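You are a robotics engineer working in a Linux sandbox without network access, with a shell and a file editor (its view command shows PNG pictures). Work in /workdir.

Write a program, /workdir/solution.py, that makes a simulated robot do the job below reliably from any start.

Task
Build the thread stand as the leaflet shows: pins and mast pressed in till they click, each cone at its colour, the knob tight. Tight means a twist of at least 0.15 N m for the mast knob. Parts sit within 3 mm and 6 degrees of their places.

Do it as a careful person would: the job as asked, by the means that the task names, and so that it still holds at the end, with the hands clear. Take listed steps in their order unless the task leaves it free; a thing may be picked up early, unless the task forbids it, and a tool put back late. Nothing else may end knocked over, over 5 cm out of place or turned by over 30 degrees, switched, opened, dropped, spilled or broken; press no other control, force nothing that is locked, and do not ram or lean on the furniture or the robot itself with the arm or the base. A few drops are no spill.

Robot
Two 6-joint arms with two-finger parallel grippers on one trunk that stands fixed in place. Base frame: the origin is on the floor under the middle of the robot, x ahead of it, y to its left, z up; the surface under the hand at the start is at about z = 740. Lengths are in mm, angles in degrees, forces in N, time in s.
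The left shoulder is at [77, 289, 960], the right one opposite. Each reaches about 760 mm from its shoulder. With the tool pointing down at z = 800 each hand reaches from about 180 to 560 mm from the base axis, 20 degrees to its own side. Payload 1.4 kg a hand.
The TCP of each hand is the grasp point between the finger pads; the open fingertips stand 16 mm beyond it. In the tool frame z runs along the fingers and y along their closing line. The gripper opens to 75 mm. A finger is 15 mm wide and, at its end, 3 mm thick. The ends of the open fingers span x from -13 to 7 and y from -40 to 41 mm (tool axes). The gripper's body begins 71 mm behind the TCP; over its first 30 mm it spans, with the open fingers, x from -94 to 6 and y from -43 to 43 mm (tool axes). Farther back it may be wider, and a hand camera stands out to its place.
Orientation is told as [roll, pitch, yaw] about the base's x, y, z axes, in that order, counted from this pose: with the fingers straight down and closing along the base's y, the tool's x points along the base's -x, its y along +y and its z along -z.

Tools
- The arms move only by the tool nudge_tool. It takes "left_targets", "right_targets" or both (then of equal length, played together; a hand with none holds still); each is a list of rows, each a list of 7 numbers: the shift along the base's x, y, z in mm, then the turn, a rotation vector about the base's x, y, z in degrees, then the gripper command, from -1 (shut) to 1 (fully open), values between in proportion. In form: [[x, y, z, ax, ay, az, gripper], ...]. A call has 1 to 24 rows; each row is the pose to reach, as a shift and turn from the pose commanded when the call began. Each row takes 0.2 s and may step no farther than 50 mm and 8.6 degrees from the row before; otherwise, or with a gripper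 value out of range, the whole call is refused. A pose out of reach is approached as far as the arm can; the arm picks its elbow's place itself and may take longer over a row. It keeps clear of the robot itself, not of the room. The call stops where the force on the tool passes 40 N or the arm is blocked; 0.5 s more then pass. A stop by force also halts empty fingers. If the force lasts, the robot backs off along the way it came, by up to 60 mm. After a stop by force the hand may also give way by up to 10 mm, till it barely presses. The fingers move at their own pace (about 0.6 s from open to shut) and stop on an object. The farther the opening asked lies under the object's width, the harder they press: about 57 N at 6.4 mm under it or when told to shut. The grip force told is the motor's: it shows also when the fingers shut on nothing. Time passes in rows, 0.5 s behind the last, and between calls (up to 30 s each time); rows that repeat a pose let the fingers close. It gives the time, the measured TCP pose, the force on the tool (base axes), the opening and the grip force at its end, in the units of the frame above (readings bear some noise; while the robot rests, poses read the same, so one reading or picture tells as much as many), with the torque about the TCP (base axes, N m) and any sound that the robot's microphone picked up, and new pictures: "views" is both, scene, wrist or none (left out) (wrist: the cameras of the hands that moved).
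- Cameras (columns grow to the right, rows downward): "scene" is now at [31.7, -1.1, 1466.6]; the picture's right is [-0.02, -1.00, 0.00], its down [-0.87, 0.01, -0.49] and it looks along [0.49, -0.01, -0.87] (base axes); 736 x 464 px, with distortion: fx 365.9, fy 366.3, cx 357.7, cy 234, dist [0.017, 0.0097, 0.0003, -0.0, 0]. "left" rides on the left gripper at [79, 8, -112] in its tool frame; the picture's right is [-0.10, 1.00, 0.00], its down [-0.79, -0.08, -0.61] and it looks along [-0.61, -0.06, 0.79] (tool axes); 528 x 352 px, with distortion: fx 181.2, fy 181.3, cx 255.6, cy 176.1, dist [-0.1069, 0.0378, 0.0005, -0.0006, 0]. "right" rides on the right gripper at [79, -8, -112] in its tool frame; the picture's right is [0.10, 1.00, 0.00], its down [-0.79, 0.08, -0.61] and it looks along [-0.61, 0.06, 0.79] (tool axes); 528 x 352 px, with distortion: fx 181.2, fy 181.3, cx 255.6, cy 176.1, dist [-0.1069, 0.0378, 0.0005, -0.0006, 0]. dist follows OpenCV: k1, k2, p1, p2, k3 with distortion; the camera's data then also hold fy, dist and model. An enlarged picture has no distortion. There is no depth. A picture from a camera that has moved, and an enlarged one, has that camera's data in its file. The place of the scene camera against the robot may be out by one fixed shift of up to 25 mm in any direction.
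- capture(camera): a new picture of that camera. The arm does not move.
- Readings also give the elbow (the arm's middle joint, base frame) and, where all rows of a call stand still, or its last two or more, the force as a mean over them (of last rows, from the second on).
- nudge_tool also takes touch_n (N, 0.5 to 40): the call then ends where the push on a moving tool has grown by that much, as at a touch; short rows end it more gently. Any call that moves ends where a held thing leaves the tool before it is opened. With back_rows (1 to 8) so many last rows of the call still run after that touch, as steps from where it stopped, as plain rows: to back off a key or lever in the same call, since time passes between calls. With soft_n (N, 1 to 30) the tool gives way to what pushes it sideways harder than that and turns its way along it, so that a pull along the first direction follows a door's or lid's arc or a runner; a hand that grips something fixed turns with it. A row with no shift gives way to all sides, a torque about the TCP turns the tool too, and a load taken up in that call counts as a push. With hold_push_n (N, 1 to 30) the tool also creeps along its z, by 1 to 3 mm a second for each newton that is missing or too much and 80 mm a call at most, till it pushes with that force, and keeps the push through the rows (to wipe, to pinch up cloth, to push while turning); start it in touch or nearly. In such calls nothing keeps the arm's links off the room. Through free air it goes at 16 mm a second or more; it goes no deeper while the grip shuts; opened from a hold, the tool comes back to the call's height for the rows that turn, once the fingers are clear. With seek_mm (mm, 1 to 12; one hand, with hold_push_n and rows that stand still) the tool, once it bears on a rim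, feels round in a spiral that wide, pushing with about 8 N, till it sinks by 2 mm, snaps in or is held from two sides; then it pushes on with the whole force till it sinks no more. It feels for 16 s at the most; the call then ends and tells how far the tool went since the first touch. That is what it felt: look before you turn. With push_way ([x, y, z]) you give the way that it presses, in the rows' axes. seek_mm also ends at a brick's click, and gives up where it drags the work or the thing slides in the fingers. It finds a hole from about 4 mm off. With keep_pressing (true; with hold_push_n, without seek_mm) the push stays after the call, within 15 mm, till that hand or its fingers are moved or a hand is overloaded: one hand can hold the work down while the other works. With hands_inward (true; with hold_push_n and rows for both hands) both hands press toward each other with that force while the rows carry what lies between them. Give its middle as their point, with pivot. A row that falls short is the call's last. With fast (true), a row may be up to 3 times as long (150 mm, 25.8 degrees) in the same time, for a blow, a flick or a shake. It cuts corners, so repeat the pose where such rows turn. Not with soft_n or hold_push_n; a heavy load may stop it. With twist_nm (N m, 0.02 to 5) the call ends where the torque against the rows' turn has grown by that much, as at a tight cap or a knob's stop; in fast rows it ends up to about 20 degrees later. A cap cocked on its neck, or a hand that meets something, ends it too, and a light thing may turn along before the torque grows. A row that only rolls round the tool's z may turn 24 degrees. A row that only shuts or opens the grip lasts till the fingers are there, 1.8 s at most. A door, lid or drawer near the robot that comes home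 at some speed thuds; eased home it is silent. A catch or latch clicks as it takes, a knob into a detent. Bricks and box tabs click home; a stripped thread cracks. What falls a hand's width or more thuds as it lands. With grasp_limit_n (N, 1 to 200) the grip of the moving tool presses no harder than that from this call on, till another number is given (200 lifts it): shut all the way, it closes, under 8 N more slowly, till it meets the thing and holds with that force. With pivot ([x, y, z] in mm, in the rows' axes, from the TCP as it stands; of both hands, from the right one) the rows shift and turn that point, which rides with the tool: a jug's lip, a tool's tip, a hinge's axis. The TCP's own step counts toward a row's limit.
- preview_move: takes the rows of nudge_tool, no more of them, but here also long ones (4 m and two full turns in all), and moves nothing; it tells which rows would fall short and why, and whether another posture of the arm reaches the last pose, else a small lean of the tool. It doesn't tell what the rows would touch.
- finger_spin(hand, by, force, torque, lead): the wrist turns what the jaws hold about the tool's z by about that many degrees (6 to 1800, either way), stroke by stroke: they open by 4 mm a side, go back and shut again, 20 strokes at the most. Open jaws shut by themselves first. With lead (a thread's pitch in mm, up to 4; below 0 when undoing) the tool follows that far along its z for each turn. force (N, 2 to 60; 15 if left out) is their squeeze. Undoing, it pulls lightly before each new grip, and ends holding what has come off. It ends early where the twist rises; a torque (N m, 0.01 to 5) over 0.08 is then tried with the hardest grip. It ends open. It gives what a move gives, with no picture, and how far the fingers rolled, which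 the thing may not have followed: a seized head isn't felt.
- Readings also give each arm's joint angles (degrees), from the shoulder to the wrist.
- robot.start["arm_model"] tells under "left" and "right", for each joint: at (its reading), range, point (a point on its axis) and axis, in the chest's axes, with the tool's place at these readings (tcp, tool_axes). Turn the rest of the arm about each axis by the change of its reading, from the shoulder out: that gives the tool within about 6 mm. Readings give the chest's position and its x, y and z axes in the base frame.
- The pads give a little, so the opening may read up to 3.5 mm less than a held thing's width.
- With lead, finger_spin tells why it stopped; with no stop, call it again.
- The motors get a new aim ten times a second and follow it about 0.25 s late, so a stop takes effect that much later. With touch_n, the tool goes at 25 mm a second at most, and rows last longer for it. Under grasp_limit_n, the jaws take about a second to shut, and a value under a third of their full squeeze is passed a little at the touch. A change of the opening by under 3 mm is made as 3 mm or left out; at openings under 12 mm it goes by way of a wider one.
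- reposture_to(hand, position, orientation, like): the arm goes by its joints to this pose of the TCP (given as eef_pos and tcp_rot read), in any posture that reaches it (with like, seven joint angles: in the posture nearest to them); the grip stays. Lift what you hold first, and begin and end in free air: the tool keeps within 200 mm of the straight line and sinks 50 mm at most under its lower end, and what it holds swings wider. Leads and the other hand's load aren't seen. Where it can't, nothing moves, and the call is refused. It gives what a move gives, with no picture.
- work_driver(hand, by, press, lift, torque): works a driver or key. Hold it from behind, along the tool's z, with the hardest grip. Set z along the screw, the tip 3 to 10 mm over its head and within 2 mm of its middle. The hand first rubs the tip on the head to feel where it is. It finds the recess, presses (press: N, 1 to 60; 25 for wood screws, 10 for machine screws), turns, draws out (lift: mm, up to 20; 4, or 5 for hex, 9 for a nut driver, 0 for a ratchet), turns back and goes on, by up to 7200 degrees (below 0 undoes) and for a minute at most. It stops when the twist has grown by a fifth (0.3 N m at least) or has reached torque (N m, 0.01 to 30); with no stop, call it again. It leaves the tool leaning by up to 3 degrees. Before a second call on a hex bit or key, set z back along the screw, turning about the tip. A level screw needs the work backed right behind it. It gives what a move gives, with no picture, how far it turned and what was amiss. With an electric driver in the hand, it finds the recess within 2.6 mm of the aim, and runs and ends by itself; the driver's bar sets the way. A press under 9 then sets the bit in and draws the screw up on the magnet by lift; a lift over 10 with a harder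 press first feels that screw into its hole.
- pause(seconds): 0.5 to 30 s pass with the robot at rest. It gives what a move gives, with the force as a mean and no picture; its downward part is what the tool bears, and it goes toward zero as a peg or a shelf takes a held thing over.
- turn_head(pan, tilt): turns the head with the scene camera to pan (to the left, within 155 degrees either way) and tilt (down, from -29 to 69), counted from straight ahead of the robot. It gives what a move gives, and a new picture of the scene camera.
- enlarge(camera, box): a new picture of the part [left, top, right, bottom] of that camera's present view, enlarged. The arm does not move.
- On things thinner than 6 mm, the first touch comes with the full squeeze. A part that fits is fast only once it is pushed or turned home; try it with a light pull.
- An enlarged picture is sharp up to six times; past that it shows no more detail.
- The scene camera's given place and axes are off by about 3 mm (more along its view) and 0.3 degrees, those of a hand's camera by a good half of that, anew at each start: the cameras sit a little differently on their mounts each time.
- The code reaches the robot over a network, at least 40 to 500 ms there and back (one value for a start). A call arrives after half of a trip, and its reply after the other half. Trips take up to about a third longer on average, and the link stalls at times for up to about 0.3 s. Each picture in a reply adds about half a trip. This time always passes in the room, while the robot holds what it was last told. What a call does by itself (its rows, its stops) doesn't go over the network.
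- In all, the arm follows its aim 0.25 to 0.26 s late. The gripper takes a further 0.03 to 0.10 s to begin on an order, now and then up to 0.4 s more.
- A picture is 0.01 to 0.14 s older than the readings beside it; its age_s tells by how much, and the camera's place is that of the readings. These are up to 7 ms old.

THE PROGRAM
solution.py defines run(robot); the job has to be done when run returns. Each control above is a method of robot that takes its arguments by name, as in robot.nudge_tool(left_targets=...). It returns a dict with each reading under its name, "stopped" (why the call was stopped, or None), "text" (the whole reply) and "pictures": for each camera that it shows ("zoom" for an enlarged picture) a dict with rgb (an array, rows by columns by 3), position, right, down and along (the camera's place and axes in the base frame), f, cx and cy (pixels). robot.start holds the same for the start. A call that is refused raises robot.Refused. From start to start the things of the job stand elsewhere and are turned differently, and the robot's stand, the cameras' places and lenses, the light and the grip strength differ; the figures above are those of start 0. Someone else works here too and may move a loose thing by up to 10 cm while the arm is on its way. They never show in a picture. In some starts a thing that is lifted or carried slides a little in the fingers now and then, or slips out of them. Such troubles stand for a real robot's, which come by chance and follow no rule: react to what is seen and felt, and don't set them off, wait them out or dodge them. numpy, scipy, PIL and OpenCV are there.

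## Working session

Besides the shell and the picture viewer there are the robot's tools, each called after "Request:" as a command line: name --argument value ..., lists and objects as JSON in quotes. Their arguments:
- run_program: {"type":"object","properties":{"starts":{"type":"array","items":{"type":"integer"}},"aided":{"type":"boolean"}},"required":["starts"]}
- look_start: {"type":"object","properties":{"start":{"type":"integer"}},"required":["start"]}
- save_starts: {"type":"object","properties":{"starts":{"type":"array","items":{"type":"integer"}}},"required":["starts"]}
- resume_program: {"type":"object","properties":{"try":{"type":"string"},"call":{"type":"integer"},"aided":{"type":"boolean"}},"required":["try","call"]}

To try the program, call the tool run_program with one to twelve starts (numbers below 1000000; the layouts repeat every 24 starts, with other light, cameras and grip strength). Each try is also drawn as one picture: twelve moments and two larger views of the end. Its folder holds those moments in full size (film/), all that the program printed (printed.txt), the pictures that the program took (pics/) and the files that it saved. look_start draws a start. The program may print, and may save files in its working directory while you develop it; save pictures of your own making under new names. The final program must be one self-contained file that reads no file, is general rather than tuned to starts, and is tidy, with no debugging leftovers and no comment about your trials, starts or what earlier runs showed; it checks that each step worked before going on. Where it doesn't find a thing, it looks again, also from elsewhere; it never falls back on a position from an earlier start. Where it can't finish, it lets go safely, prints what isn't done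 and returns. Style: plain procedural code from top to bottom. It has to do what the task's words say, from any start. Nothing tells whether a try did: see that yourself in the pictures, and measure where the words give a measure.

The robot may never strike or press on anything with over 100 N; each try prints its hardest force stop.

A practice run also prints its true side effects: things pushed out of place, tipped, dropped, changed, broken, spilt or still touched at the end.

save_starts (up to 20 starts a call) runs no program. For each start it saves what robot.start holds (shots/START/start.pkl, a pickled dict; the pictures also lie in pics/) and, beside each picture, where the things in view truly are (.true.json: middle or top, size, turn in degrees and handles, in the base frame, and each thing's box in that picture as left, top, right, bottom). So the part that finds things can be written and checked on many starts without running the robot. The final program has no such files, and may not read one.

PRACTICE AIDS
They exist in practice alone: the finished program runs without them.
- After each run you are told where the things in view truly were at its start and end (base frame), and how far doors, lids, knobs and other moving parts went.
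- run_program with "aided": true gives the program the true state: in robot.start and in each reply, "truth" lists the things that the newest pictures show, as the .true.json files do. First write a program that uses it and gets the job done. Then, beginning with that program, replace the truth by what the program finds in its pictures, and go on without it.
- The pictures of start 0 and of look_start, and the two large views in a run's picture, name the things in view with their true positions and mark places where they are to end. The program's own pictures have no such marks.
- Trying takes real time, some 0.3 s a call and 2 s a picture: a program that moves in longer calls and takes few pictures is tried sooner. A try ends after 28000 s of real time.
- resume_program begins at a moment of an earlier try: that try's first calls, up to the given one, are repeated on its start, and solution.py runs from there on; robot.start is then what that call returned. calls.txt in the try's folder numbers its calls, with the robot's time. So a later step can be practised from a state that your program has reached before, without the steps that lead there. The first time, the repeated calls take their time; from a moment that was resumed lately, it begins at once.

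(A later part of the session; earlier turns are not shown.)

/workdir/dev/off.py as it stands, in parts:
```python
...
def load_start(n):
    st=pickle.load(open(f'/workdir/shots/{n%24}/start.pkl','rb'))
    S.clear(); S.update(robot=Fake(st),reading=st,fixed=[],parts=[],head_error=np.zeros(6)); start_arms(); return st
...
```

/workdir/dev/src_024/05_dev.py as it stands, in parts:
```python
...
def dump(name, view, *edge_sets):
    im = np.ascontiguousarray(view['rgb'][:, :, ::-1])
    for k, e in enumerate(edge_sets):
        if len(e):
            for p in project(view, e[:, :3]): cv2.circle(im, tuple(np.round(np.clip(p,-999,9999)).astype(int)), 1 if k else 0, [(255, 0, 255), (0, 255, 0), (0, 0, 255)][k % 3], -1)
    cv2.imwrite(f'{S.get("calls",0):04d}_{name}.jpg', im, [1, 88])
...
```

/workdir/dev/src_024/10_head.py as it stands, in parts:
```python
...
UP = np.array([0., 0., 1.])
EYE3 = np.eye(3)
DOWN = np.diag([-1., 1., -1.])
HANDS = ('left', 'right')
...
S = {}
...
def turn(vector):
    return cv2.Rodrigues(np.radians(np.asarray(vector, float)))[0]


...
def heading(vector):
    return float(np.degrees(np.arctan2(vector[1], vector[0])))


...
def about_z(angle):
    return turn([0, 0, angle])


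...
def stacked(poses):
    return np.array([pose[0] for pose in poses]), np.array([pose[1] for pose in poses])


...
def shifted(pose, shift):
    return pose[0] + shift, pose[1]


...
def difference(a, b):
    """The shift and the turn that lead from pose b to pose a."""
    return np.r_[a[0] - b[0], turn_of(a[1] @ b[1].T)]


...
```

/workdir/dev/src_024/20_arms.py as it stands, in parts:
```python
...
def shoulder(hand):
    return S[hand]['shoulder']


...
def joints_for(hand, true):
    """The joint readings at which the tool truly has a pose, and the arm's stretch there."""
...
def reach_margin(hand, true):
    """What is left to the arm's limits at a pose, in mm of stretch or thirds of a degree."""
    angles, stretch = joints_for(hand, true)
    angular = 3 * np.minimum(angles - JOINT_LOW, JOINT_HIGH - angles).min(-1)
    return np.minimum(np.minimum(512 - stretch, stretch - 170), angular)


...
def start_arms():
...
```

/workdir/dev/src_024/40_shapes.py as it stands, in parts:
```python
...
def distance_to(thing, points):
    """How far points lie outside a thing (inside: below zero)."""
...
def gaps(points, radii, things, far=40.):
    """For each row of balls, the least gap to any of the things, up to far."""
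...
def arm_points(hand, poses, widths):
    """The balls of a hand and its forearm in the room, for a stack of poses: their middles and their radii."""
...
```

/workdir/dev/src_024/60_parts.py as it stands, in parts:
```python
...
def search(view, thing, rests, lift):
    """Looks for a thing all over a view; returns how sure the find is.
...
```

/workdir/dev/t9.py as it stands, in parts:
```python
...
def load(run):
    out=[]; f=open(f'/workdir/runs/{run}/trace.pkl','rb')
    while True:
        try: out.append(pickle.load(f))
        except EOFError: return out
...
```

```bash
cd /workdir; ls runs | tail -20; ls runs/024_start42/film | head -20; ls runs/024_start42/*.png; grep -n "SAYS\|PLAN holder" runs/024_start42/log.txt | sed -n '1,40p' | cut -c1-330
```

```text
021_start44
021_start61
022_start61
023_start39
023_start45
023_start52
023_start55
023_start56
023_start67
023_start68
023_start85
024_start24
024_start26
024_start30
024_start33
024_start35
024_start40
024_start42
024_start46
024_start47
00_0s.png
01_60s.png
02_99s.png
03_161s.png
04_260s.png
05_369s.png
06_564s.png
07_744s.png
08_922s.png
09_1138s.png
10_1334s.png
11_1575s.png
runs/024_start42/film.png
67:[64 112s]   SAYS nudge_tool None | heard: snap
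99:[98 172s]   SAYS nudge_tool None | heard: snap
128:[127 219s]   SAYS nudge_tool None | heard: snap
161:[157 270s]   SAYS nudge_tool None | heard: snap
269:[289 496s] ==== PLAN holder left 8.19 from [-103.  -67.  -18.] up to [ -0. 122.   5.] last grip [-2.5  4.3 19.5] tilt 23 margin 73 J [53. 52. 78. 22. 88. -5.] > tilt 23 margin 116 J [29. 40. 94. 18. 90. -1.] cpu 35
291:[319 555s] ==== PLAN holder right 7.89 from [ -36. -218.  -18.] up to [-0. 52.  5.] last grip [-5.7  0.  18.8] tilt 30 margin 123 J [  7.  29. 125.  -3.  94.   6.] > tilt 30 margin 80 J [35. 49. 80. 21. 85. -9.] cpu 37
316:[349 608s] ==== PLAN holder right 7.66 from [ -51. -373.  -18.] up to [  0. -52.   5.] last grip [-5.   0.  19.5] tilt 23 margin 157 J [-18.  32. 115.  11.  84. -17.] > tilt 23 margin 101 J [25. 44. 88. 26. 88. -5.] cpu 39
341:[374 654s] ==== PLAN holder left 30.16 from [-254. -198.  -16.] LYING to [-112.   51.   -4.] VIA grip [-10.6  -2.8   7.5] tilt 33 margin 13 J [  70.   70.   44.   55.   59. -110.] > tilt 29 margin 161 J [ 42.  35. 108.  11.  69. -44.] cpu 43
343:[377 669s]   SAYS nudge_tool None | left hand out of reach, approached as far as the arm can: row 3 (row 3: the arm would meet the robot's body; short by 4.0 mm and 0.0 degrees)
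348:[380 671s]   SAYS nudge_tool None | left hand out of reach, approached as far as the arm can: row 1 (row 1: the arm would meet the robot's body; short by 5.0 mm and 1.0 degrees)
349:[381 673s]   SAYS nudge_tool None | left hand out of reach, approached as far as the arm can: row 1 (row 1: the arm would meet the robot's body; short by 5.0 mm and 0.0 degrees)
350:[382 674s]   SAYS nudge_tool None | left hand out of reach, approached as far as the arm can: row 1 (row 1: the arm would meet the robot's body; short by 4.0 mm and 0.0 degrees)
351:[383 676s]   SAYS nudge_tool None | left hand out of reach, approached as far as the arm can: row 1 (row 1: the arm would meet the robot's body; short by 5.0 mm and 0.0 degrees)
352:[384 677s]   SAYS nudge_tool None | left hand out of reach, approached as far as the arm can: row 1 (row 1: the arm would meet the robot's body; short by 4.0 mm and 0.0 degrees)
353:[385 678s]   SAYS nudge_tool None | left hand out of reach, approached as far as the arm can: row 1 (row 1: the arm would meet the robot's body; short by 4.0 mm and 0.0 degrees)
354:[386 679s]   SAYS nudge_tool None | left hand out of reach, approached as far as the arm can: row 1 (row 1: the arm would meet the robot's body; short by 5.0 mm and 0.0 degrees)
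355:[387 680s]   SAYS nudge_tool None | left hand out of reach, approached as far as the arm can: row 1 (row 1: the arm would meet the robot's body; short by 4.0 mm and 0.0 degrees)
356:[388 681s]   SAYS nudge_tool None | left hand out of reach, approached as far as the arm can: row 1 (row 1: the arm would meet the robot's body; short by 5.0 mm and 0.0 degrees)
357:[389 682s]   SAYS nudge_tool None | left hand out of reach, approached as far as the arm can: row 1 (row 1: the arm would meet the robot's body; short by 4.0 mm and 0.0 degrees)
358:[390 683s]   SAYS nudge_tool None | left hand out of reach, approached as far as the arm can: row 1 (row 1: the arm would meet the robot's body; short by 3.0 mm and 0.0 degrees)
359:[391 684s]   SAYS nudge_tool None | left hand out of reach, approached as far as the arm can: row 1 (row 1: the arm would meet the robot's body; short by 4.0 mm and 0.0 degrees)
361:[392 685s]   SAYS nudge_tool None | left hand out of reach, approached as far as the arm can: row 2 (row 2: the arm would meet the robot's body; short by 7.0 mm and 0.0 degrees)
364:[395 690s]   SAYS nudge_tool None | left hand out of reach, approached as far as the arm can: row 1 (row 1: the arm can't take that pose from this posture; short by 21.0 mm and 2.0 degrees)
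365:[396 692s]   SAYS nudge_tool None | left hand out of reach, approached as far as the arm can: row 17 (row 17: the arm would meet the robot's body; short by 6.0 mm and 1.0 degrees)
366:[397 696s]   SAYS nudge_tool None | left hand out of reach, approached as far as the arm can: row 1 (row 1: the arm would meet the robot's body; short by 16.0 mm and 5.0 degrees)
368:[399 697s] ==== PLAN holder left 29.87 from [-255. -196.  -11.] LYING to [-112.   51.   -4.] VIA grip [-7.  -1.9  5.3] tilt 34 margin 21 J [  70.   67.   50.   49.   58. -105.] > tilt 29 margin 164 J [ 41.  35. 109.  10.  69. -44.] cpu 45
374:[403 706s]   SAYS nudge_tool None | left hand out of reach, approached as far as the arm can: row 1 (row 1: the arm would meet the robot's body; short by 5.0 mm and 3.0 degrees)
375:[404 708s]   SAYS nudge_tool None | left hand out of reach, approached as far as the arm can: row 1 (row 1: the arm would meet the robot's body; short by 6.0 mm and 3.0 degrees)
376:[405 709s]   SAYS nudge_tool None | left hand out of reach, approached as far as the arm can: row 1 (row 1: the arm would meet the robot's body; short by 4.0 mm and 3.0 degrees)
377:[406 710s]   SAYS nudge_tool None | left hand out of reach, approached as far as the arm can: row 1 (row 1: the arm would meet the robot's body; short by 4.0 mm and 3.0 degrees)
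378:[407 711s]   SAYS nudge_tool None | left hand out of reach, approached as far as the arm can: row 1 (row 1: the arm would meet the robot's body; short by 4.0 mm and 3.0 degrees)
379:[408 712s]   SAYS nudge_tool None | left hand out of reach, approached as far as the arm can: row 1 (row 1: the arm would meet the robot's body; short by 4.0 mm and 3.0 degrees)
380:[409 714s]   SAYS nudge_tool None | left hand out of reach, approached as far as the arm can: row 1 (row 1: the arm would meet the robot's body; short by 4.0 mm and 3.0 degrees)
381:[410 715s]   SAYS nudge_tool None | left hand out of reach, approached as far as the arm can: row 1 (row 1: the arm would meet the robot's body; short by 4.0 mm and 3.0 degrees)
382:[411 716s]   SAYS nudge_tool None | left hand out of reach, approached as far as the arm can: row 1 (row 1: the arm would meet the robot's body; short by 5.0 mm and 3.0 degrees)
383:[412 717s]   SAYS nudge_tool None | left hand out of reach, approached as far as the arm can: row 1 (row 1: the arm would meet the robot's body; short by 4.0 mm and 3.0 degrees)
384:[413 718s]   SAYS nudge_tool None | left hand out of reach, approached as far as the arm can: row 1 (row 1: the arm would meet the robot's body; short by 4.0 mm and 3.0 degrees)
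385:[414 719s]   SAYS nudge_tool None | left hand out of reach, approached as far as the arm can: row 1 (row 1: the arm would meet the robot's body; short by 4.0 mm and 3.0 degrees)
387:[415 720s]   SAYS nudge_tool None | left hand out of reach, approached as far as the arm can: row 1 (row 1: the arm would meet the robot's body; short by 5.0 mm and 4.0 degrees)
389:[417 723s]   SAYS nudge_tool None | left hand out of reach, approached as far as the arm can: row 5 (row 5: the arm can't take that pose from this posture; short by 9.0 mm and 0.0 degrees)
```

```bash
cd /workdir/dev; cat p1.py | head -60; cat off.py; cat build.sh
```

```text
from off import *
import json,time
def world(n):
    load_start(n); T={}
    for c in ('scene','left','right'):
        for t in json.load(open(f'/workdir/shots/{n}/pics/000_{c}.true.json'))['things']: T[(t['name'],tuple(t['centre']))]=t
    b=[t for t in T.values() if 'bar' in t['name']][0]['centre']; S['base']=(np.array([b[0]+170,b[1]-10,769.]),EYE3); S['labels']=('yellow','green','red','blue')
    S['fixed']=[dict(kind='mat',pose=on_base(-70,0,TABLE-DECK)),dict(kind='cleats',pose=on_base(-9.5,0,MAT-DECK)),dict(kind='base',pose=on_base(-9.5,0,MAT-DECK)),
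      dict(kind='plate',pose=(np.array([2,0,743.]),EYE3)),dict(kind='rack',pose=on_base(55,-280,-18)),dict(kind='block',pose=on_base(-190,-310,-18)),dict(kind='leaflet',pose=(on_base(140,0,-29)[0],turn([0,30,0])))]
    S['fixed']+=[dict(kind='shoulder', pose=(shoulder(hand) - 67 * UP, EYE3)) for hand in HANDS]
    P=[dict(kind='pin',pose=on_base(55,-212.5-45*k,-18)) for k in range(4)]+[dict(kind='mast',pose=on_base(-190,-310,-18)),dict(kind='bar',pose=on_base(-170,10,-10))]
    P+=[dict(kind='disc',pose=on_base(x,y,-10)) for x in(-195,-110) for y in(240,325)]
    for t in T.values():
        k=t['name'].split()[-1]
        if k in('cone','holder'):
            c=np.array(t['centre']); p=dict(kind=k)
            if k=='cone': p['colour']=t['name'].split()[0]
            if t['tilt']>30:
                yaw=(t['yaw']+90 if k=='holder' else heading(c-S['base'][0]-[60,325,0])*.5)
                p['pose']=resting_pose(k,about_z(yaw)@turn(RESTS[k][1]),np.r_[c[:2],TABLE])
            else: p['pose']=(np.r_[c[:2],t['foot_top_z'][0]],EYE3)
            P.append(p)
    P.append(dict(kind='knob',pose=on_base(-110,-185,-18)))
    S['parts']=P
    for p in P: p.update(last_seen=None, missed_at=None, handled=False, home=False, done=False, failures=[], hunts=0)
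def desc(m):
    def one(t):
        a=joints_for(m['hand'],t)[0]; return f"t{np.degrees(np.arccos(-t[1][2,2])):.0f}m{reach_margin(m['hand'],t):.0f}"
    return f"{m['hand'][0].upper()}{m['cost']:.0f}({one(m['take'])}>{one(m['give'])}{'' if m['last'] else ' via' if m['place'][1][2,2]>.9 else ' LAY'})"
if __name__=='__main__':
  for n in map(int,sys.argv[1:]):
    world(n); t0=time.time(); print('==',n,S['base'][0])
    for kind,z,ys in (('pin',-12,PIN_HOLES),('disc',0,PIN_HOLES[::-1]),('holder',4.8,PIN_HOLES),('cone',4.8,PIN_HOLES[::-1]),('mast',-12,(0,)),('bar',148.3,(0,)),('knob',162,(0,))):
        ys=list(ys); o=[]; cnt=0
        while ys and cnt<14:
            cnt+=1; best=None
            for rank,y in enumerate(ys if kind=='cone' else ys[:1]):
                for p in sorted(S['parts'],key=lambda p:not is_upright(p)):
                    if p['kind']==kind and not p.get('done') and (kind!='cone' or p['colour']==S['labels'][PIN_HOLES.index(y)]):
                        m=plan(p,on_base(0,y,z),best['rank']-1.5*rank if best else np.inf)
                        if m: best=dict(m,y=y,rank=m['cost']+1.5*rank)
            if not best: o.append('FAIL'); y=ys.pop(0); continue
            o.append(f"{best['y']:.0f}"+desc(best)); best['thing']['pose']=best['place']
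            if best['last']: best['thing']['done']=True; ys.remove(best['y'])
        print('  ',kind,' '.join(o),f'[{time.time()-t0:.0f}s]')
"""offline harness: from off import *"""
import sys,glob,pickle,os
sys.path.insert(0,'/workdir/dev')
from mont import mont
for f in ['/workdir/dev/src/10_head.py','/workdir/dev/src/05_dev.py']+sorted(glob.glob('/workdir/dev/src/[2-9]*.py')):
    exec(compile(open(f).read(),f,'exec'))
def log(*a): print(*a)
class Fake:
    def __init__(s,start): s.start=start
def load_start(n):
    st=pickle.load(open(f'/workdir/shots/{n%24}/start.pkl','rb'))
    S.clear(); S.update(robot=Fake(st),reading=st,fixed=[],parts=[],head_error=np.zeros(6)); start_arms(); return st
def survey(n):
    load_start(n); d=pickle.load(open(f'/workdir/runs/006_start{n}/survey.pkl','rb'))
    b=[t for t in d['truth'] if t['name']=='thread guide bar'][0]['centre']; S['true_base']=(np.array([b[0]+170,b[1]-10,769.]),EYE3)
    S['head']=d['scene']; vs=[view_of(p,'scene') for p in d['tiles']+d['close']]
    whole=view_of(d['scene'],'scene')
    S['base']=spot_base(whole); fit_base([whole],(10,10,3,15,.1,.1),(7,5,4,3,2,2))
    for v in vs: v['pose']=displaced(camera_pose(v),S['head_error'])
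    S['labels']=('yellow','green','red','blue')
    sh=fit_base(vs[:8],(5,5,1,8,.25,.25),(8,6,4,3,2,1.5),S['labels'])
    for v in vs+[whole]: v['pose']=displaced(camera_pose(v),S['head_error'])
    S['marks']=placed(base_edges(S['labels']),S['base'])
    S['fixed']=[dict(kind='mat',pose=on_base(-70,0,TABLE-DECK)),dict(kind='cleats',pose=on_base(-9.5,0,MAT-DECK)),dict(kind='base',pose=on_base(-9.5,0,MAT-DECK))]
    return d,vs,whole
def from_truth(p): return compose(compose(S['base'],inverse(S['true_base'])),(np.array(p,float),EYE3))
def draw(view,*sets,box=None,k=1):
    im=np.ascontiguousarray(view['rgb'][:,:,::-1]); o=np.zeros(2)
    if box is not None:
        px=project(view,box); o=np.maximum(px.min(0)-12,0).astype(int); e=(px.max(0)+12).astype(int); im=im[o[1]:e[1],o[0]:e[0]]
        k=min(520/im.shape[0],600/im.shape[1])
    im=cv2.resize(im,None,fx=k,fy=k,interpolation=cv2.INTER_CUBIC)
    for i,e in enumerate(sets):
        for p in project(view,e[:,:3]): cv2.circle(im,tuple(np.round(np.clip((p-o+.5)*k-.5,-999,9999)).astype(int)),1,[(255,0,255),(0,255,0),(0,0,255)][i%3],-1)
    return im
def revive(v):
    v=dict(v); v['image']=cv2.GaussianBlur(v['rgb'].astype(np.float32)/255,(0,0),.6); return v
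def over(n):
    load_start(n); d=pickle.load(open(f'/workdir/runs/011_start{n}/over.pkl','rb')); S.update(d['S']); S['grey']={}
    d['whole']=revive(d['whole']); d['over']=revive(d['over']); d['close']=[(t,revive(v)) for t,v in d['close']]; balance(d['over']); return d
#!/bin/bash
# build.sh main.py : dev build;  build.sh final : clean build
cd /workdir/dev
if [ "$1" = final ]; then cat src/[1-9]*.py | grep -v '#DEV' > ../solution.py
else cat src/10_head.py src/05_dev.py $(ls src/[2-9]*.py) "$@" > ../solution.py; fi
python3 -m py_compile ../solution.py; rm -rf ../__pycache__
```

View /workdir/runs/024_start42/film.png

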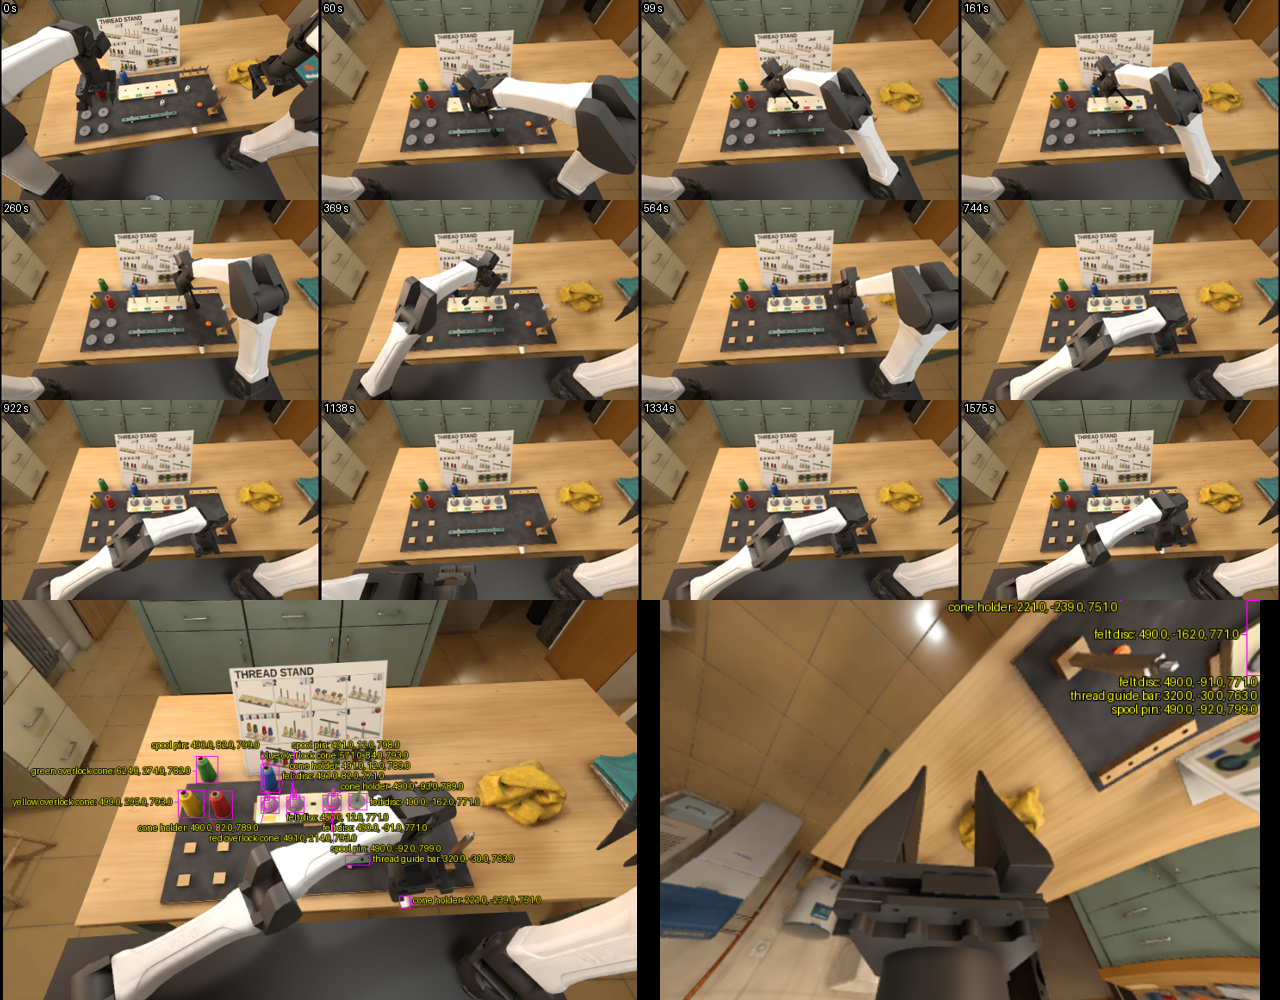

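```bash
cd /workdir/dev; cat > xprev.py <<'EOF'

def run(robot):
    S.clear(); S.update(robot=robot, reading=robot.start, fixed=[], parts=[], grey={}, heard='')
    start_arms()
    out=[]
    for hand in ('right',):
        for y in (-150,-315):
          for z in (750,):
            az=heading(np.array([220,y,0])-shoulder(hand))
            for roll in (-115,-90,-60,0,60,90,115):
                for tx,ty in ((0,0),(0,-15),(0,15),(0,30),(20,0),(-20,0),(20,20),(-20,20)):
                    axes=about_z(az)@turn([tx,ty,0])@about_z(roll)@DOWN
                    poses=[(np.array([x,y,z+0.]),axes) for x in np.arange(320,150,-7.5)]
                    rows=[[float(v) for v in (*difference(p,S[hand]['command']),0.)] for p in poses]
                    try: r=robot.preview_move(**{hand+'_targets':rows}); t=r['text']
                    except robot.Refused as e: t='REFUSED '+str(e)
                    out.append((hand,poses,t,(y,z,roll,tx,ty)))
    pickle.dump(dict(out=out,start={k:v for k,v in robot.start.items() if k!='pictures'}),open('prev.pkl','wb'))
    print(out[0][2]); print(out[5][2]); print({k:v for k,v in r.items() if k!='text'})
EOF
./build.sh xprev.py
```

```text
(no output)
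```

Request:
run_program --starts '[42]'

```text
start 42: the program ran to its end; ended at 45 s after 112 calls; force stops 0; side effects: none; picture: runs/025_start42/film.png
truly, at the start (base frame, mm): felt disc middle [380.0, 285.0, 761.0], turned -90.0 degrees; cone holder middle [438.0, -412.0, 766.0], turned -70.0 degrees; yellow overlock cone middle [499.0, 295.0, 793.0], turned 176.0 degrees; felt disc middle [380.0, 200.0, 761.0], turned -90.0 degrees; cone holder middle [387.0, -107.0, 766.0], turned -146.0 degrees; green overlock cone middle [624.0, 274.0, 782.0], turned 156.0 degrees; felt disc middle [295.0, 285.0, 761.0], turned -90.0 degrees; cone holder middle [453.0, -258.0, 766.0], turned 41.0 degrees; red overlock cone middle [491.0, 214.0, 793.0], turned -132.0 degrees; felt disc middle [295.0, 200.0, 761.0], turned -90.0 degrees; cone holder middle [221.0, -239.0, 751.0], turned -68.0 degrees; blue overlock cone middle [571.0, 85.0, 793.0], turned -82.0 degrees; thread guide bar middle [320.0, -30.0, 763.0], turned -90.0 degrees; spool pin middle [545.0, -253.0, 792.0], turned -90.0 degrees; spool pin middle [545.0, -298.0, 792.0], turned -90.0 degrees; spool pin middle [545.0, -343.0, 792.0], turned -90.0 degrees
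truly, at the end (base frame, mm): felt disc middle [380.0, 285.0, 761.0], turned -90.0 degrees; cone holder middle [438.0, -412.0, 766.0], turned -70.0 degrees; yellow overlock cone middle [499.0, 295.0, 793.0], turned 176.0 degrees; felt disc middle [380.0, 200.0, 761.0], turned -90.0 degrees; cone holder middle [387.0, -107.0, 766.0], turned -146.0 degrees; green overlock cone middle [624.0, 274.0, 782.0], turned 156.0 degrees; felt disc middle [295.0, 285.0, 761.0], turned -90.0 degrees; cone holder middle [453.0, -258.0, 766.0], turned 41.0 degrees; red overlock cone middle [491.0, 214.0, 793.0], turned -132.0 degrees; felt disc middle [295.0, 200.0, 761.0], turned -90.0 degrees; cone holder middle [221.0, -239.0, 751.0], turned -68.0 degrees; blue overlock cone middle [571.0, 85.0, 793.0], turned -82.0 degrees; thread guide bar middle [320.0, -30.0, 763.0], turned -90.0 degrees; spool pin middle [545.0, -253.0, 792.0], turned -90.0 degrees; spool pin middle [545.0, -298.0, 792.0], turned -90.0 degrees; spool pin middle [545.0, -343.0, 792.0], turned -90.0 degrees
right hand would fall short: row 15, 16, 17, 18, 19, 20, 21, 22, 23 (row 15: the arm would meet the robot's body; short by 10.0 mm and 0.0 degrees; no clear posture reaches the last pose from here)
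right hand would fall short: row 12, 13, 14, 15, 16, 17, 18, 19, 20, 21, 22, 23 (row 12: the arm would meet the robot's body; short by 3.0 mm and 0.0 degrees; no clear posture reaches the last pose from here)
{'stopped': None, 'right hand would fall short': "row 14, 15, 16, 17, 18, 19, 20, 21, 22, 23 (row 14: the arm would meet the robot's body; short by 9.0 mm and 0.0 degrees; no clear posture reaches the last pose from here)", 'pictures': {}}
```

```bash
cd /workdir/dev; cat > k1.py <<'EOF'
from off import *
import re
d=pickle.load(open('/workdir/runs/025_start42/prev.pkl','rb'))
load_start(18); st=d['start']
for h in HANDS:
    axis=np.array(st['chest position'],float)+st['arm_model'][h]['point'][0]; S[h]['shoulder']=np.array([axis[0],axis[1],st['chest position'][2]])
print(S['right']['shoulder'],st['chest position'])
plate=dict(kind='plate', pose=((shoulder('left') + shoulder('right')) / 2 - [58, 0, 217], EYE3))
sh=[dict(kind='shoulder', pose=(shoulder(hand) - 67 * UP, EYE3)) for hand in HANDS]
for hand,poses,t,key in d['out']:
    m=re.search(r'\(row (\d+): ([^;]*); short by ([\d.]+) mm and ([\d.]+)',t)
    if not m: print(key,t[:80]); continue
    k=int(m[1])-1; p=shifted(poses[k],[float(m[3]),0,0])
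    pts,rad=arm_points(hand,stacked([p]),np.array([37.5]))
    dist=distance_to(plate,pts[0])-rad; i=dist.argmin(); loc=(pts[0][i]-p[0])@p[1]
    print(key,m[2][:22],'x',p[0][0],'deg',m[4],'gap %.0f'%dist[i],'ball',loc.round(),rad[i],'z %.0f'%pts[0][i][2],'sh %.0f'%gaps(pts,rad,sh,99)[0],'m %.0f'%reach_margin(hand,p), joints_for(hand,p)[0].round())
EOF
python3 k1.py
```

```text
[  60.  -300.3  959.9] [-0.0, -0.3, 959.9]
(-150, 750, -115, 0, 0) the arm would meet the x 225.0 deg 0.0 gap 20 ball [  86.   -8. -121.] 19.0 z 871 sh 60 m 22 [ 31.  16. 150.  14.  90. 103.]
(-150, 750, -115, 0, -15) the arm would meet the x 237.0 deg 0.0 gap 8 ball [  86.   -8. -121.] 19.0 z 874 sh 24 m -29 [ 26.  13. 162. -10.  86.  99.]
(-150, 750, -115, 0, 15) the arm would meet the x 213.5 deg 0.0 gap 26 ball [ -4. -42. -73.] 12.0 z 831 sh 94 m 33 [ 35.  24. 138.  33.  92. 107.]
(-150, 750, -115, 0, 30) the arm would meet the x 201.5 deg 0.0 gap 23 ball [  5. -22.  16.] 0.0 z 745 sh 99 m 24 [ 38.  35. 125.  50.  93. 110.]
(-150, 750, -115, 20, 0) the arm would meet the x 211.5 deg 0.0 gap 27 ball [ -4. -42. -73.] 12.0 z 823 sh 73 m 35 [ 19.  25. 147.  17.  72.  89.]
(-150, 750, -115, -20, 0) the arm would meet the x 240.5 deg 0.0 gap 10 ball [  86.   -8. -121.] 19.0 z 835 sh 65 m 4 [ 45.  16. 148.  16. 110. 117.]
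(-150, 750, -115, 20, 20) the arm would meet the x 197.5 deg 0.0 gap 18 ball [  5. -22.  16.] 0.0 z 746 sh 99 m 72 [ 25.  34. 132.  40.  78.  94.]
(-150, 750, -115, -20, 20) joint 6 at its end (1  x 251.0 deg 0.0 gap 47 ball [  86.   -8. -121.] 19.0 z 819 sh 99 m -1 [ 43.  31. 125.  44. 110. 118.]
(-150, 750, -90, 0, 0) the arm would meet the x 237.0 deg 0.0 gap 1 ball [  86.   -8. -121.] 19.0 z 871 sh 80 m 51 [ 30.  20. 143.  17.  90.  77.]
(-150, 750, -90, 0, -15) the arm would meet the x 264.0 deg 0.0 gap 6 ball [  86.   -8. -121.] 19.0 z 864 sh 56 m 15 [ 24.  17. 152.  -3.  85.  71.]
(-150, 750, -90, 0, 15) the arm would meet the x 215.5 deg 0.0 gap 3 ball [  86.   -8. -121.] 19.0 z 868 sh 99 m 92 [ 34.  28. 133.  34.  92.  81.]
(-150, 750, -90, 0, 30) the arm would meet the x 197.5 deg 0.0 gap 7 ball [  86.   -8. -121.] 19.0 z 858 sh 99 m 99 [ 38.  38. 121.  50.  93.  85.]
(-150, 750, -90, 20, 0) the arm would meet the x 201.5 deg 0.0 gap -2 ball [  86.   -8. -121.] 19.0 z 893 sh 79 m 43 [ 21.  26. 145.  17.  72.  66.]
(-150, 750, -90, -20, 0) the arm would meet the x 272.5 deg 0.0 gap 12 ball [  86.   -8. -121.] 19.0 z 834 sh 93 m 69 [ 39.  22. 139.  18. 110.  85.]
(-150, 750, -90, 20, 20) the arm would meet the x 187.5 deg 0.0 gap 11 ball [  5. -22.  16.] 0.0 z 745 sh 99 m 102 [ 26.  36. 130.  39.  77.  70.]
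(-150, 750, -90, -20, 20) the arm would meet the x 245.5 deg 0.0 gap 12 ball [  86.   -8. -121.] 19.0 z 830 sh 99 m 75 [ 43.  34. 122.  45. 110.  93.]
(-150, 750, -60, 0, 0) the arm would meet the x 252.0 deg 0.0 gap -4 ball [  86.   -8. -121.] 19.0 z 871 sh 99 m 83 [ 30.  25. 135.  20.  90.  47.]
(-150, 750, -60, 0, -15) the arm would meet the x 286.5 deg 0.0 gap 9 ball [  86.   -8. -121.] 19.0 z 854 sh 83 m 54 [ 24.  21. 142.   2.  85.  42.]
(-150, 750, -60, 0, 15) the arm would meet the x 179.0 deg 0.0 gap -33 ball [  86.   -8. -121.] 19.0 z 879 sh 99 m 84 [ 41.  28. 135.  32.  91.  58.]
(-150, 750, -60, 0, 30) the arm would meet the x 170.5 deg 0.0 gap -33 ball [  86.   -8. -121.] 19.0 z 879 sh 99 m 120 [ 42.  40. 122.  48.  90.  59.]
(-150, 750, -60, 20, 0) the arm would meet the x 175.0 deg 0.0 gap -24 ball [  86.   -8. -121.] 19.0 z 888 sh 49 m 35 [ 27.  24. 147.  14.  71.  42.]
(-150, 750, -60, -20, 0) the arm would meet the x 290.5 deg 0.0 gap 10 ball [  86.   -8. -121.] 19.0 z 839 sh 99 m 104 [ 38.  27. 130.  21. 110.  54.]
(-150, 750, -60, 20, 20) the arm would meet the x 166.0 deg 0.0 gap -15 ball [  86.   -8. -121.] 19.0 z 897 sh 89 m 101 [ 31.  37. 131.  37.  75.  45.]
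(-150, 750, -60, -20, 20) the arm would meet the x 262.5 deg 0.0 gap 9 ball [  86.   -8. -121.] 19.0 z 849 sh 99 m 122 [ 41.  40. 113.  47. 110.  62.]
(-150, 750, 0, 0, 0) the arm would meet the x 230.5 deg 0.0 gap 2 ball [  86.   -8. -121.] 19.0 z 871 sh 47 m 83 [ 42.  25. 135.  20.  90.  -2.]
(-150, 750, 0, 0, -15) the arm would meet the x 257.5 deg 0.0 gap 8 ball [  86.   -8. -121.] 19.0 z 844 sh 56 m 41 [ 37.  18. 146.   2.  88.  -6.]
(-150, 750, 0, 0, 15) the arm would meet the x 201.5 deg 0.0 gap -2 ball [  86.   -8. -121.] 19.0 z 889 sh 55 m 121 [ 46.  34. 125.  36.  89.   2.]
(-150, 750, 0, 0, 30) the arm would meet the x 192.0 deg 0.0 gap 16 ball [  86.   -8. -121.] 19.0 z 897 sh 86 m 109 [ 47.  47. 112.  52.  88.   3.]
(-150, 750, 0, 20, 0) the arm would meet the x 207.0 deg 0.0 gap 6 ball [  86.   -8. -121.] 19.0 z 861 sh 41 m 74 [ 33.  26. 137.  21.  70. -11.]
(-150, 750, 0, -20, 0) the arm would meet the x 259.5 deg 0.0 gap 2 ball [  86.   -8. -121.] 19.0 z 866 sh 68 m 107 [ 49.  30. 129.  23. 110.   6.]
(-150, 750, 0, 20, 20) the arm would meet the x 185.5 deg 0.0 gap 10 ball [ 5. 22. 16.] 0.0 z 745 sh 58 m 132 [ 37.  39. 122.  41.  73.  -9.]
(-150, 750, 0, -20, 20) the arm would meet the x 197.5 deg 0.0 gap -24 ball [  86.   -8. -121.] 19.0 z 888 sh 73 m 128 [ 56.  42. 118.  45. 105.  16.]
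(-150, 750, 60, 0, 0) the arm would meet the x 246.5 deg 0.0 gap 22 ball [-84.  42. -73.] 12.0 z 823 sh 97 m 74 [ 48.  23. 138.  19.  90. -56.]
(-150, 750, 60, 0, -15) the arm would meet the x 258.5 deg 0.0 gap 21 ball [-84.  42. -73.] 12.0 z 822 sh 59 m 19 [ 46.  16. 151.  -2.  91. -57.]
(-150, 750, 60, 0, 15) the arm would meet the x 236.0 deg 0.0 gap 26 ball [-84.  42. -73.] 12.0 z 819 sh 99 m 126 [ 48.  34. 124.  38.  89. -55.]
(-150, 750, 60, 0, 30) the arm would meet the x 225.0 deg 0.0 gap 27 ball [-84.  42. -73.] 12.0 z 810 sh 99 m 101 [ 49.  45. 110.  54.  87. -55.]
(-150, 750, 60, 20, 0) the arm would meet the x 229.5 deg 0.0 gap 26 ball [-84.  42. -73.] 12.0 z 851 sh 91 m 65 [ 37.  21. 140.  21.  70. -67.]
(-150, 750, 60, -20, 0) the arm would meet the x 245.5 deg 0.0 gap 0 ball [ -44.   -0. -185.] 45.0 z 911 sh 99 m 88 [ 59.  31. 134.  21. 109. -43.]
(-150, 750, 60, 20, 20) the arm would meet the x 210.0 deg 0.0 gap 28 ball [-84.  42. -73.] 12.0 z 844 sh 99 m 129 [ 41.  35. 123.  43.  71. -66.]
(-150, 750, 60, -20, 20) the arm would meet the x 237.0 deg 0.0 gap 14 ball [-84.  42. -73.] 12.0 z 781 sh 99 m 126 [ 58.  44. 115.  46. 104. -43.]
(-150, 750, 90, 0, 0) the arm would meet the x 272.5 deg 0.0 gap 20 ball [-84.  42. -73.] 12.0 z 823 sh 94 m 70 [ 45.  23. 138.  19.  90. -88.]
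(-150, 750, 90, 0, -15) the arm would meet the x 284.0 deg 0.0 gap 19 ball [-84.  42. -73.] 12.0 z 810 sh 57 m 15 [ 43.  18. 152.  -4.  90. -90.]
(-150, 750, 90, 0, 15) the arm would meet the x 260.5 deg 0.0 gap 23 ball [-84.  42. -73.] 12.0 z 831 sh 99 m 93 [ 46.  32. 125.  38.  89. -87.]
(-150, 750, 90, 0, 30) the arm would meet the x 246.5 deg 0.0 gap 25 ball [-84.  42. -73.] 12.0 z 834 sh 99 m 96 [ 48.  43. 111.  56.  88. -86.]
(-150, 750, 90, 20, 0) the arm would meet the x 256.0 deg 0.0 gap 24 ball [-84.  42. -73.] 12.0 z 847 sh 91 m 54 [  34.   21.  139.   23.   70. -100.]
(-150, 750, 90, -20, 0) the arm would meet the x 269.0 deg 0.0 gap 3 ball [ -44.   -0. -185.] 45.0 z 909 sh 99 m 80 [ 57.  30. 136.  19. 109. -75.]
(-150, 750, 90, 20, 20) the arm would meet the x 234.0 deg 0.0 gap 27 ball [-84.  42. -73.] 12.0 z 857 sh 99 m 59 [ 38.  33. 123.  46.  72. -98.]
(-150, 750, 90, -20, 20) the arm would meet the x 271.5 deg 0.0 gap 20 ball [-84.  42. -73.] 12.0 z 800 sh 99 m 126 [ 54.  43. 115.  46. 105. -75.]
(-150, 750, 115, 0, 0) joint 6 at its end (1  x 328.0 deg 4.0 gap 70 ball [-84.  42. -73.] 12.0 z 823 sh 99 m -12 [  36.   26.  132.   21.   90. -122.]
(-150, 750, 115, 0, -15) joint 6 at its end (1  x 331.0 deg 5.0 gap 61 ball [-84.  42. -73.] 12.0 z 801 sh 70 m -16 [  35.   21.  147.   -3.   88. -123.]
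(-150, 750, 115, 0, 15) joint 6 at its end (1  x 326.0 deg 3.0 gap 84 ball [-84.  42. -73.] 12.0 z 840 sh 99 m -8 [  37.   36.  116.   43.   91. -121.]
(-150, 750, 115, 0, 30) the arm would meet the x 244.5 deg 0.0 gap 21 ball [-84.  42. -73.] 12.0 z 850 sh 99 m 20 [  48.   39.  117.   54.   88. -111.]
(-150, 750, 115, 20, 0) joint 6 at its end (1  x 370.0 deg 21.0 gap 132 ball [-84.  42. -73.] 12.0 z 839 sh 99 m -59 [  22.   35.  116.   37.   71. -138.]
(-150, 750, 115, -20, 0) the arm would meet the x 287.5 deg 0.0 gap 11 ball [ -44.   -0. -185.] 45.0 z 910 sh 97 m 44 [  54.   29.  138.   17.  110. -103.]
(-150, 750, 115, 20, 20) joint 6 at its end (1  x 367.0 deg 20.0 gap 155 ball [-84.  42. -73.] 12.0 z 858 sh 99 m -54 [  25.   48.   93.   65.   78. -136.]
(-150, 750, 115, -20, 20) the arm would meet the x 273.5 deg 0.0 gap 17 ball [-84.  42. -73.] 12.0 z 819 sh 99 m 52 [  54.   39.  120.   45.  105. -101.]
(-315, 750, -115, 0, 0) the arm would meet the x 265.0 deg 0.0 gap 22 ball [-84. -42. -73.] 12.0 z 823 sh 48 m 3 [-16.  13. 155.  12.  90. 104.]
(-315, 750, -115, 0, -15) the arm would meet the x 262.5 deg 0.0 gap 4 ball [-84. -42. -73.] 12.0 z 801 sh -5 m -61 [-19.   9. 169. -13.  86. 101.]
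(-315, 750, -115, 0, 15) the arm would meet the x 247.5 deg 0.0 gap 26 ball [-84. -42. -73.] 12.0 z 840 sh 74 m 38 [-15.  20. 144.  30.  93. 105.]
(-315, 750, -115, 0, 30) the arm would meet the x 224.0 deg 0.0 gap 28 ball [-84. -42. -73.] 12.0 z 850 sh 69 m 34 [-15.  30. 135.  44.  95. 107.]
(-315, 750, -115, 20, 0) the arm would meet the x 260.5 deg 0.0 gap 16 ball [-84. -42. -73.] 12.0 z 799 sh 66 m 26 [-32.  24. 149.  16.  72.  87.]
(-315, 750, -115, -20, 0) joint 6 at its end (1  x 326.0 deg 3.0 gap 86 ball [-84. -42. -73.] 12.0 z 839 sh 90 m -12 [  1.  21. 140.  21. 110. 122.]
(-315, 750, -115, 20, 20) the arm would meet the x 246.5 deg 0.0 gap 27 ball [-84. -42. -73.] 12.0 z 819 sh 95 m 84 [-28.  33. 135.  39.  80.  90.]
(-315, 750, -115, -20, 20) joint 6 at its end (1  x 330.0 deg 5.0 gap 123 ball [-84. -42. -73.] 12.0 z 858 sh 99 m -18 [  0.  36. 117.  50. 108. 124.]
(-315, 750, -90, 0, 0) the arm would meet the x 235.0 deg 0.0 gap 21 ball [-84. -42. -73.] 12.0 z 823 sh 40 m -6 [-19.  12. 157.  11.  90.  76.]
(-315, 750, -90, 0, -15) the arm would meet the x 249.0 deg 0.0 gap 13 ball [ -44.    0. -185.] 45.0 z 929 sh -1 m -54 [-21.   7. 168. -10.  86.  75.]
(-315, 750, -90, 0, 15) the arm would meet the x 219.0 deg 0.0 gap 26 ball [-84. -42. -73.] 12.0 z 831 sh 72 m 37 [-18.  20. 146.  28.  93.  78.]
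(-315, 750, -90, 0, 30) the arm would meet the x 199.5 deg 0.0 gap 20 ball [ -9. -22.  16.] 0.0 z 747 sh 72 m 75 [-17.  31. 137.  41.  96.  80.]
(-315, 750, -90, 20, 0) the arm would meet the x 234.0 deg 0.0 gap 19 ball [-84. -42. -73.] 12.0 z 790 sh 65 m 23 [-34.  24. 150.  16.  73.  59.]
(-315, 750, -90, -20, 0) the arm would meet the x 233.5 deg 0.0 gap 23 ball [-84. -42. -73.] 12.0 z 847 sh 37 m -9 [  0.   9. 157.  15. 110.  96.]
(-315, 750, -90, 20, 20) the arm would meet the x 219.0 deg 0.0 gap 25 ball [-84. -42. -73.] 12.0 z 800 sh 82 m 78 [-30.  34. 137.  36.  80.  63.]
(-315, 750, -90, -20, 20) the arm would meet the x 205.0 deg 0.0 gap 26 ball [-84. -42. -73.] 12.0 z 857 sh 61 m 43 [ -2.  22. 145.  35. 108.  97.]
(-315, 750, -60, 0, 0) the arm would meet the x 223.0 deg 0.0 gap 9 ball [  86.   -8. -121.] 19.0 z 871 sh 40 m 2 [-17.  13. 155.  12.  90.  48.]
(-315, 750, -60, 0, -15) the arm would meet the x 255.0 deg 0.0 gap 12 ball [  86.   -8. -121.] 19.0 z 854 sh 20 m -29 [-17.   9. 162.  -6.  87.  49.]
(-315, 750, -60, 0, 15) the arm would meet the x 207.0 deg 0.0 gap 26 ball [  86.   -8. -121.] 19.0 z 879 sh 51 m 45 [-16.  23. 145.  27.  93.  50.]
(-315, 750, -60, 0, 30) the arm would meet the x 194.0 deg 0.0 gap 15 ball [  5. -22.  16.] 0.0 z 747 sh 69 m 87 [-15.  35. 134.  41.  95.  52.]
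(-315, 750, -60, 20, 0) the arm would meet the x 225.0 deg 0.0 gap 7 ball [  86.   -8. -121.] 19.0 z 888 sh 20 m 31 [-31.  24. 148.  17.  72.  32.]
(-315, 750, -60, -20, 0) the arm would meet the x 221.0 deg 0.0 gap 10 ball [  86.   -8. -121.] 19.0 z 839 sh 47 m 1 [  1.  12. 155.  15. 110.  67.]
(-315, 750, -60, 20, 20) the arm would meet the x 205.0 deg 0.0 gap 26 ball [  5. -43. -42.] 0.0 z 795 sh 46 m 82 [-28.  35. 135.  36.  80.  35.]
(-315, 750, -60, -20, 20) the arm would meet the x 199.5 deg 0.0 gap 22 ball [  5. -22.  16.] 0.0 z 745 sh 68 m 58 [ -1.  26. 141.  35. 108.  68.]
(-315, 750, 0, 0, 0) the arm would meet the x 254.0 deg 0.0 gap -3 ball [  86.   -8. -121.] 19.0 z 871 sh 17 m 51 [ -5.  20. 143.  17.  90.   1.]
(-315, 750, 0, 0, -15) the arm would meet the x 295.0 deg 0.0 gap 9 ball [  86.   -8. -121.] 19.0 z 844 sh 45 m 29 [ -4.  16. 149.   0.  90.   2.]
(-315, 750, 0, 0, 15) the arm would meet the x 169.5 deg 0.0 gap -23 ball [  86.   -8. -121.] 19.0 z 889 sh -15 m 25 [ -7.  22. 149.  23.  90.  -1.]
(-315, 750, 0, 0, 30) every row is in reach
(-315, 750, 0, 20, 0) the arm would meet the x 267.0 deg 0.0 gap 6 ball [  86.   -8. -121.] 19.0 z 861 sh 40 m 73 [-17.  26. 138.  21.  70. -13.]
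(-315, 750, 0, -20, 0) the arm would meet the x 256.5 deg 0.0 gap 3 ball [  86.   -8. -121.] 19.0 z 866 sh 27 m 66 [  9.  25. 139.  21. 109.  15.]
(-315, 750, 0, 20, 20) every row is in reach
(-315, 750, 0, -20, 20) the arm would meet the x 161.0 deg 0.0 gap -24 ball [  86.   -8. -121.] 19.0 z 888 sh -14 m 46 [  8.  30. 144.  30. 104.  17.]
(-315, 750, 60, 0, 0) the arm would meet the x 220.0 deg 0.0 gap 6 ball [  86.   -8. -121.] 19.0 z 871 sh 46 m -1 [  7.  13. 156.  12.  90. -48.]
(-315, 750, 60, 0, -15) the arm would meet the x 252.0 deg 0.0 gap 8 ball [  86.   -8. -121.] 19.0 z 857 sh 19 m -30 [  8.   9. 162.  -6.  93. -47.]
(-315, 750, 60, 0, 15) the arm would meet the x 202.5 deg 0.0 gap 20 ball [  86.   -8. -121.] 19.0 z 876 sh 63 m 40 [  5.  22. 146.  27.  87. -50.]
(-315, 750, 60, 0, 30) the arm would meet the x 191.0 deg 0.0 gap 13 ball [ 5. 22. 16.] 0.0 z 747 sh 75 m 84 [  3.  35. 135.  40.  86. -53.]
(-315, 750, 60, 20, 0) the arm would meet the x 225.0 deg 0.0 gap 9 ball [  86.   -8. -121.] 19.0 z 836 sh 49 m 5 [-12.  12. 154.  16.  70. -67.]
(-315, 750, 60, -20, 0) the arm would meet the x 217.5 deg 0.0 gap 7 ball [  86.   -8. -121.] 19.0 z 890 sh 27 m 25 [ 22.  23. 150.  16. 108. -31.]
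(-315, 750, 60, 20, 20) the arm would meet the x 198.5 deg 0.0 gap 21 ball [  86.   -8. -121.] 19.0 z 842 sh 67 m 57 [-11.  26. 142.  35.  72. -69.]
(-315, 750, 60, -20, 20) the arm would meet the x 197.5 deg 0.0 gap 20 ball [ 5. 22. 16.] 0.0 z 741 sh 54 m 74 [ 17.  35. 138.  34. 100. -35.]
(-315, 750, 90, 0, 0) the arm would meet the x 226.5 deg 0.0 gap 21 ball [ -4.  42. -73.] 12.0 z 823 sh 33 m -14 [ 10.  10. 159.  11.  90. -75.]
(-315, 750, 90, 0, -15) the arm would meet the x 241.5 deg 0.0 gap 13 ball [ -44.   -0. -185.] 45.0 z 929 sh -7 m -59 [ 13.   7. 169. -10.  95. -72.]
(-315, 750, 90, 0, 15) the arm would meet the x 211.5 deg 0.0 gap 26 ball [ -4.  42. -73.] 12.0 z 831 sh 67 m 30 [  7.  19. 148.  27.  87. -78.]
(-315, 750, 90, 0, 30) the arm would meet the x 196.5 deg 0.0 gap 17 ball [ 5. 22. 16.] 0.0 z 747 sh 70 m 71 [  6.  31. 138.  41.  85. -81.]
(-315, 750, 90, 20, 0) the arm would meet the x 229.5 deg 0.0 gap 22 ball [ -4.  42. -73.] 12.0 z 820 sh 33 m -13 [-10.   9. 158.  15.  70. -95.]
(-315, 750, 90, -20, 0) the arm would meet the x 226.0 deg 0.0 gap 23 ball [ -4.  42. -73.] 12.0 z 817 sh 61 m 17 [ 25.  23. 151.  16. 107. -58.]
(-315, 750, 90, 20, 20) the arm would meet the x 208.0 deg 0.0 gap 27 ball [ -4.  42. -73.] 12.0 z 830 sh 63 m 46 [-10.  22. 144.  36.  72. -98.]
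(-315, 750, 90, -20, 20) the arm would meet the x 202.5 deg 0.0 gap 24 ball [ 5. 22. 16.] 0.0 z 745 sh 71 m 62 [ 21.  32. 140.  34.  99. -62.]
(-315, 750, 115, 0, 0) the arm would meet the x 254.0 deg 0.0 gap 22 ball [-84.  42. -73.] 12.0 z 823 sh 41 m -6 [   8.   12.  157.   11.   90. -101.]
(-315, 750, 115, 0, -15) the arm would meet the x 267.0 deg 0.0 gap 16 ball [ -44.    0. -185.] 45.0 z 924 sh 1 m -54 [ 12.  10. 168. -12.  94. -99.]
(-315, 750, 115, 0, 15) the arm would meet the x 237.0 deg 0.0 gap 26 ball [-84.  42. -73.] 12.0 z 840 sh 68 m 37 [   6.   19.  146.   29.   87. -104.]
(-315, 750, 115, 0, 30) the arm would meet the x 213.5 deg 0.0 gap 28 ball [-84.  42. -73.] 12.0 z 850 sh 61 m 35 [   5.   28.  138.   43.   85. -106.]
(-315, 750, 115, 20, 0) joint 6 at its end (1  x 290.5 deg 0.0 gap 56 ball [-84.  42. -73.] 12.0 z 839 sh 64 m -2 [  -9.   16.  149.   17.   70. -119.]
(-315, 750, 115, -20, 0) the arm would meet the x 252.0 deg 0.0 gap 22 ball [-84.  42. -73.] 12.0 z 799 sh 64 m 22 [ 24.  23. 150.  17. 107. -84.]
(-315, 750, 115, 20, 20) joint 6 at its end (1  x 325.0 deg 3.0 gap 122 ball [-84.  42. -73.] 12.0 z 858 sh 99 m -7 [  -7.   35.  119.   48.   71. -120.]
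(-315, 750, 115, -20, 20) the arm would meet the x 231.5 deg 0.0 gap 27 ball [-84.  42. -73.] 12.0 z 819 sh 85 m 72 [ 19.  31. 138.  37.  99. -88.]
```

```bash
cd /workdir/dev; cat > k2.py <<'EOF'
from off import *
import re
d=pickle.load(open('/workdir/runs/025_start42/prev.pkl','rb'))
load_start(18); D=[]
for hand,poses,t,key in d['out']:
    m=re.search(r'\(row (\d+): ([^;]*); short by ([\d.]+) mm and ([\d.]+)',t)
    if not m or 'body' not in m[2]: continue
    k=int(m[1])-1; p=shifted(poses[k],[float(m[3]),0,0])
    if reach_margin(hand,p)<0: continue
    pts,rad=arm_points(hand,stacked([p]),np.array([37.5])); D.append((key,p,pts[0],rad))
def G(X,zb,zt):
    o=[]
    for key,p,pts,rad in D:
        a=pts[:,0]-X; b=np.maximum(zb-pts[:,2],pts[:,2]-zt)
        o.append((np.hypot(np.maximum(a,0),np.maximum(b,0))+np.minimum(np.maximum(a,b),0)-rad).min())
    return np.array(o)
R=[]
for X in range(160,190,2):
  for zb in range(740,850,10):
    for zt in range(840,900,4):
        g=G(X,zb,zt); R.append((g.std(),X,zb,zt,g.mean(),g.max(),g.min()))
for r in sorted(R)[:6]: print(np.round(r,1))
for r in sorted([r for r in R if r[5]<3],key=lambda r:-r[4])[:6]: print(np.round(r,1))
EOF
python3 k2.py; cd ..; grep -l "robot's body" runs/02[34]*/log.txt; for f in runs/02[34]*/log.txt; do echo $f $(grep -c "out of reach, appr" $f); done
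```

```text
[  5.5 166.  810.  840.    8.8  18.   -6.8]
[  5.5 164.  810.  840.   10.5  19.7  -4.8]
[  5.6 168.  810.  840.    7.   16.4  -8.8]
[  5.6 180.  800.  852.   -5.7   0.2 -20.8]
[  5.6 182.  800.  852.   -7.2  -0.4 -22.8]
[  5.6 162.  810.  840.   12.3  21.4  -2.8]
[  5.7 178.  800.  852.   -4.1   2.2 -18.8]
[  5.9 178.  800.  856.   -4.6   2.2 -18.8]
[  5.8 178.  790.  852.   -4.7   1.9 -18.8]
[  6.1 178.  780.  852.   -5.2   1.9 -21.9]
[  6.3 178.  800.  860.   -5.2   2.2 -19.4]
[  5.9 178.  790.  856.   -5.2   1.9 -18.8]
runs/024_start42/log.txt
runs/023_start39/log.txt 0
runs/023_start45/log.txt 0
runs/023_start52/log.txt 0
runs/023_start55/log.txt 0
runs/023_start56/log.txt 0
runs/023_start67/log.txt 0
runs/023_start68/log.txt 0
runs/023_start85/log.txt 1
runs/024_start24/log.txt 0
runs/024_start26/log.txt 0
runs/024_start30/log.txt 0
runs/024_start33/log.txt 0
runs/024_start35/log.txt 0
runs/024_start40/log.txt 0
runs/024_start42/log.txt 329
runs/024_start46/log.txt 0
runs/024_start47/log.txt 1
```

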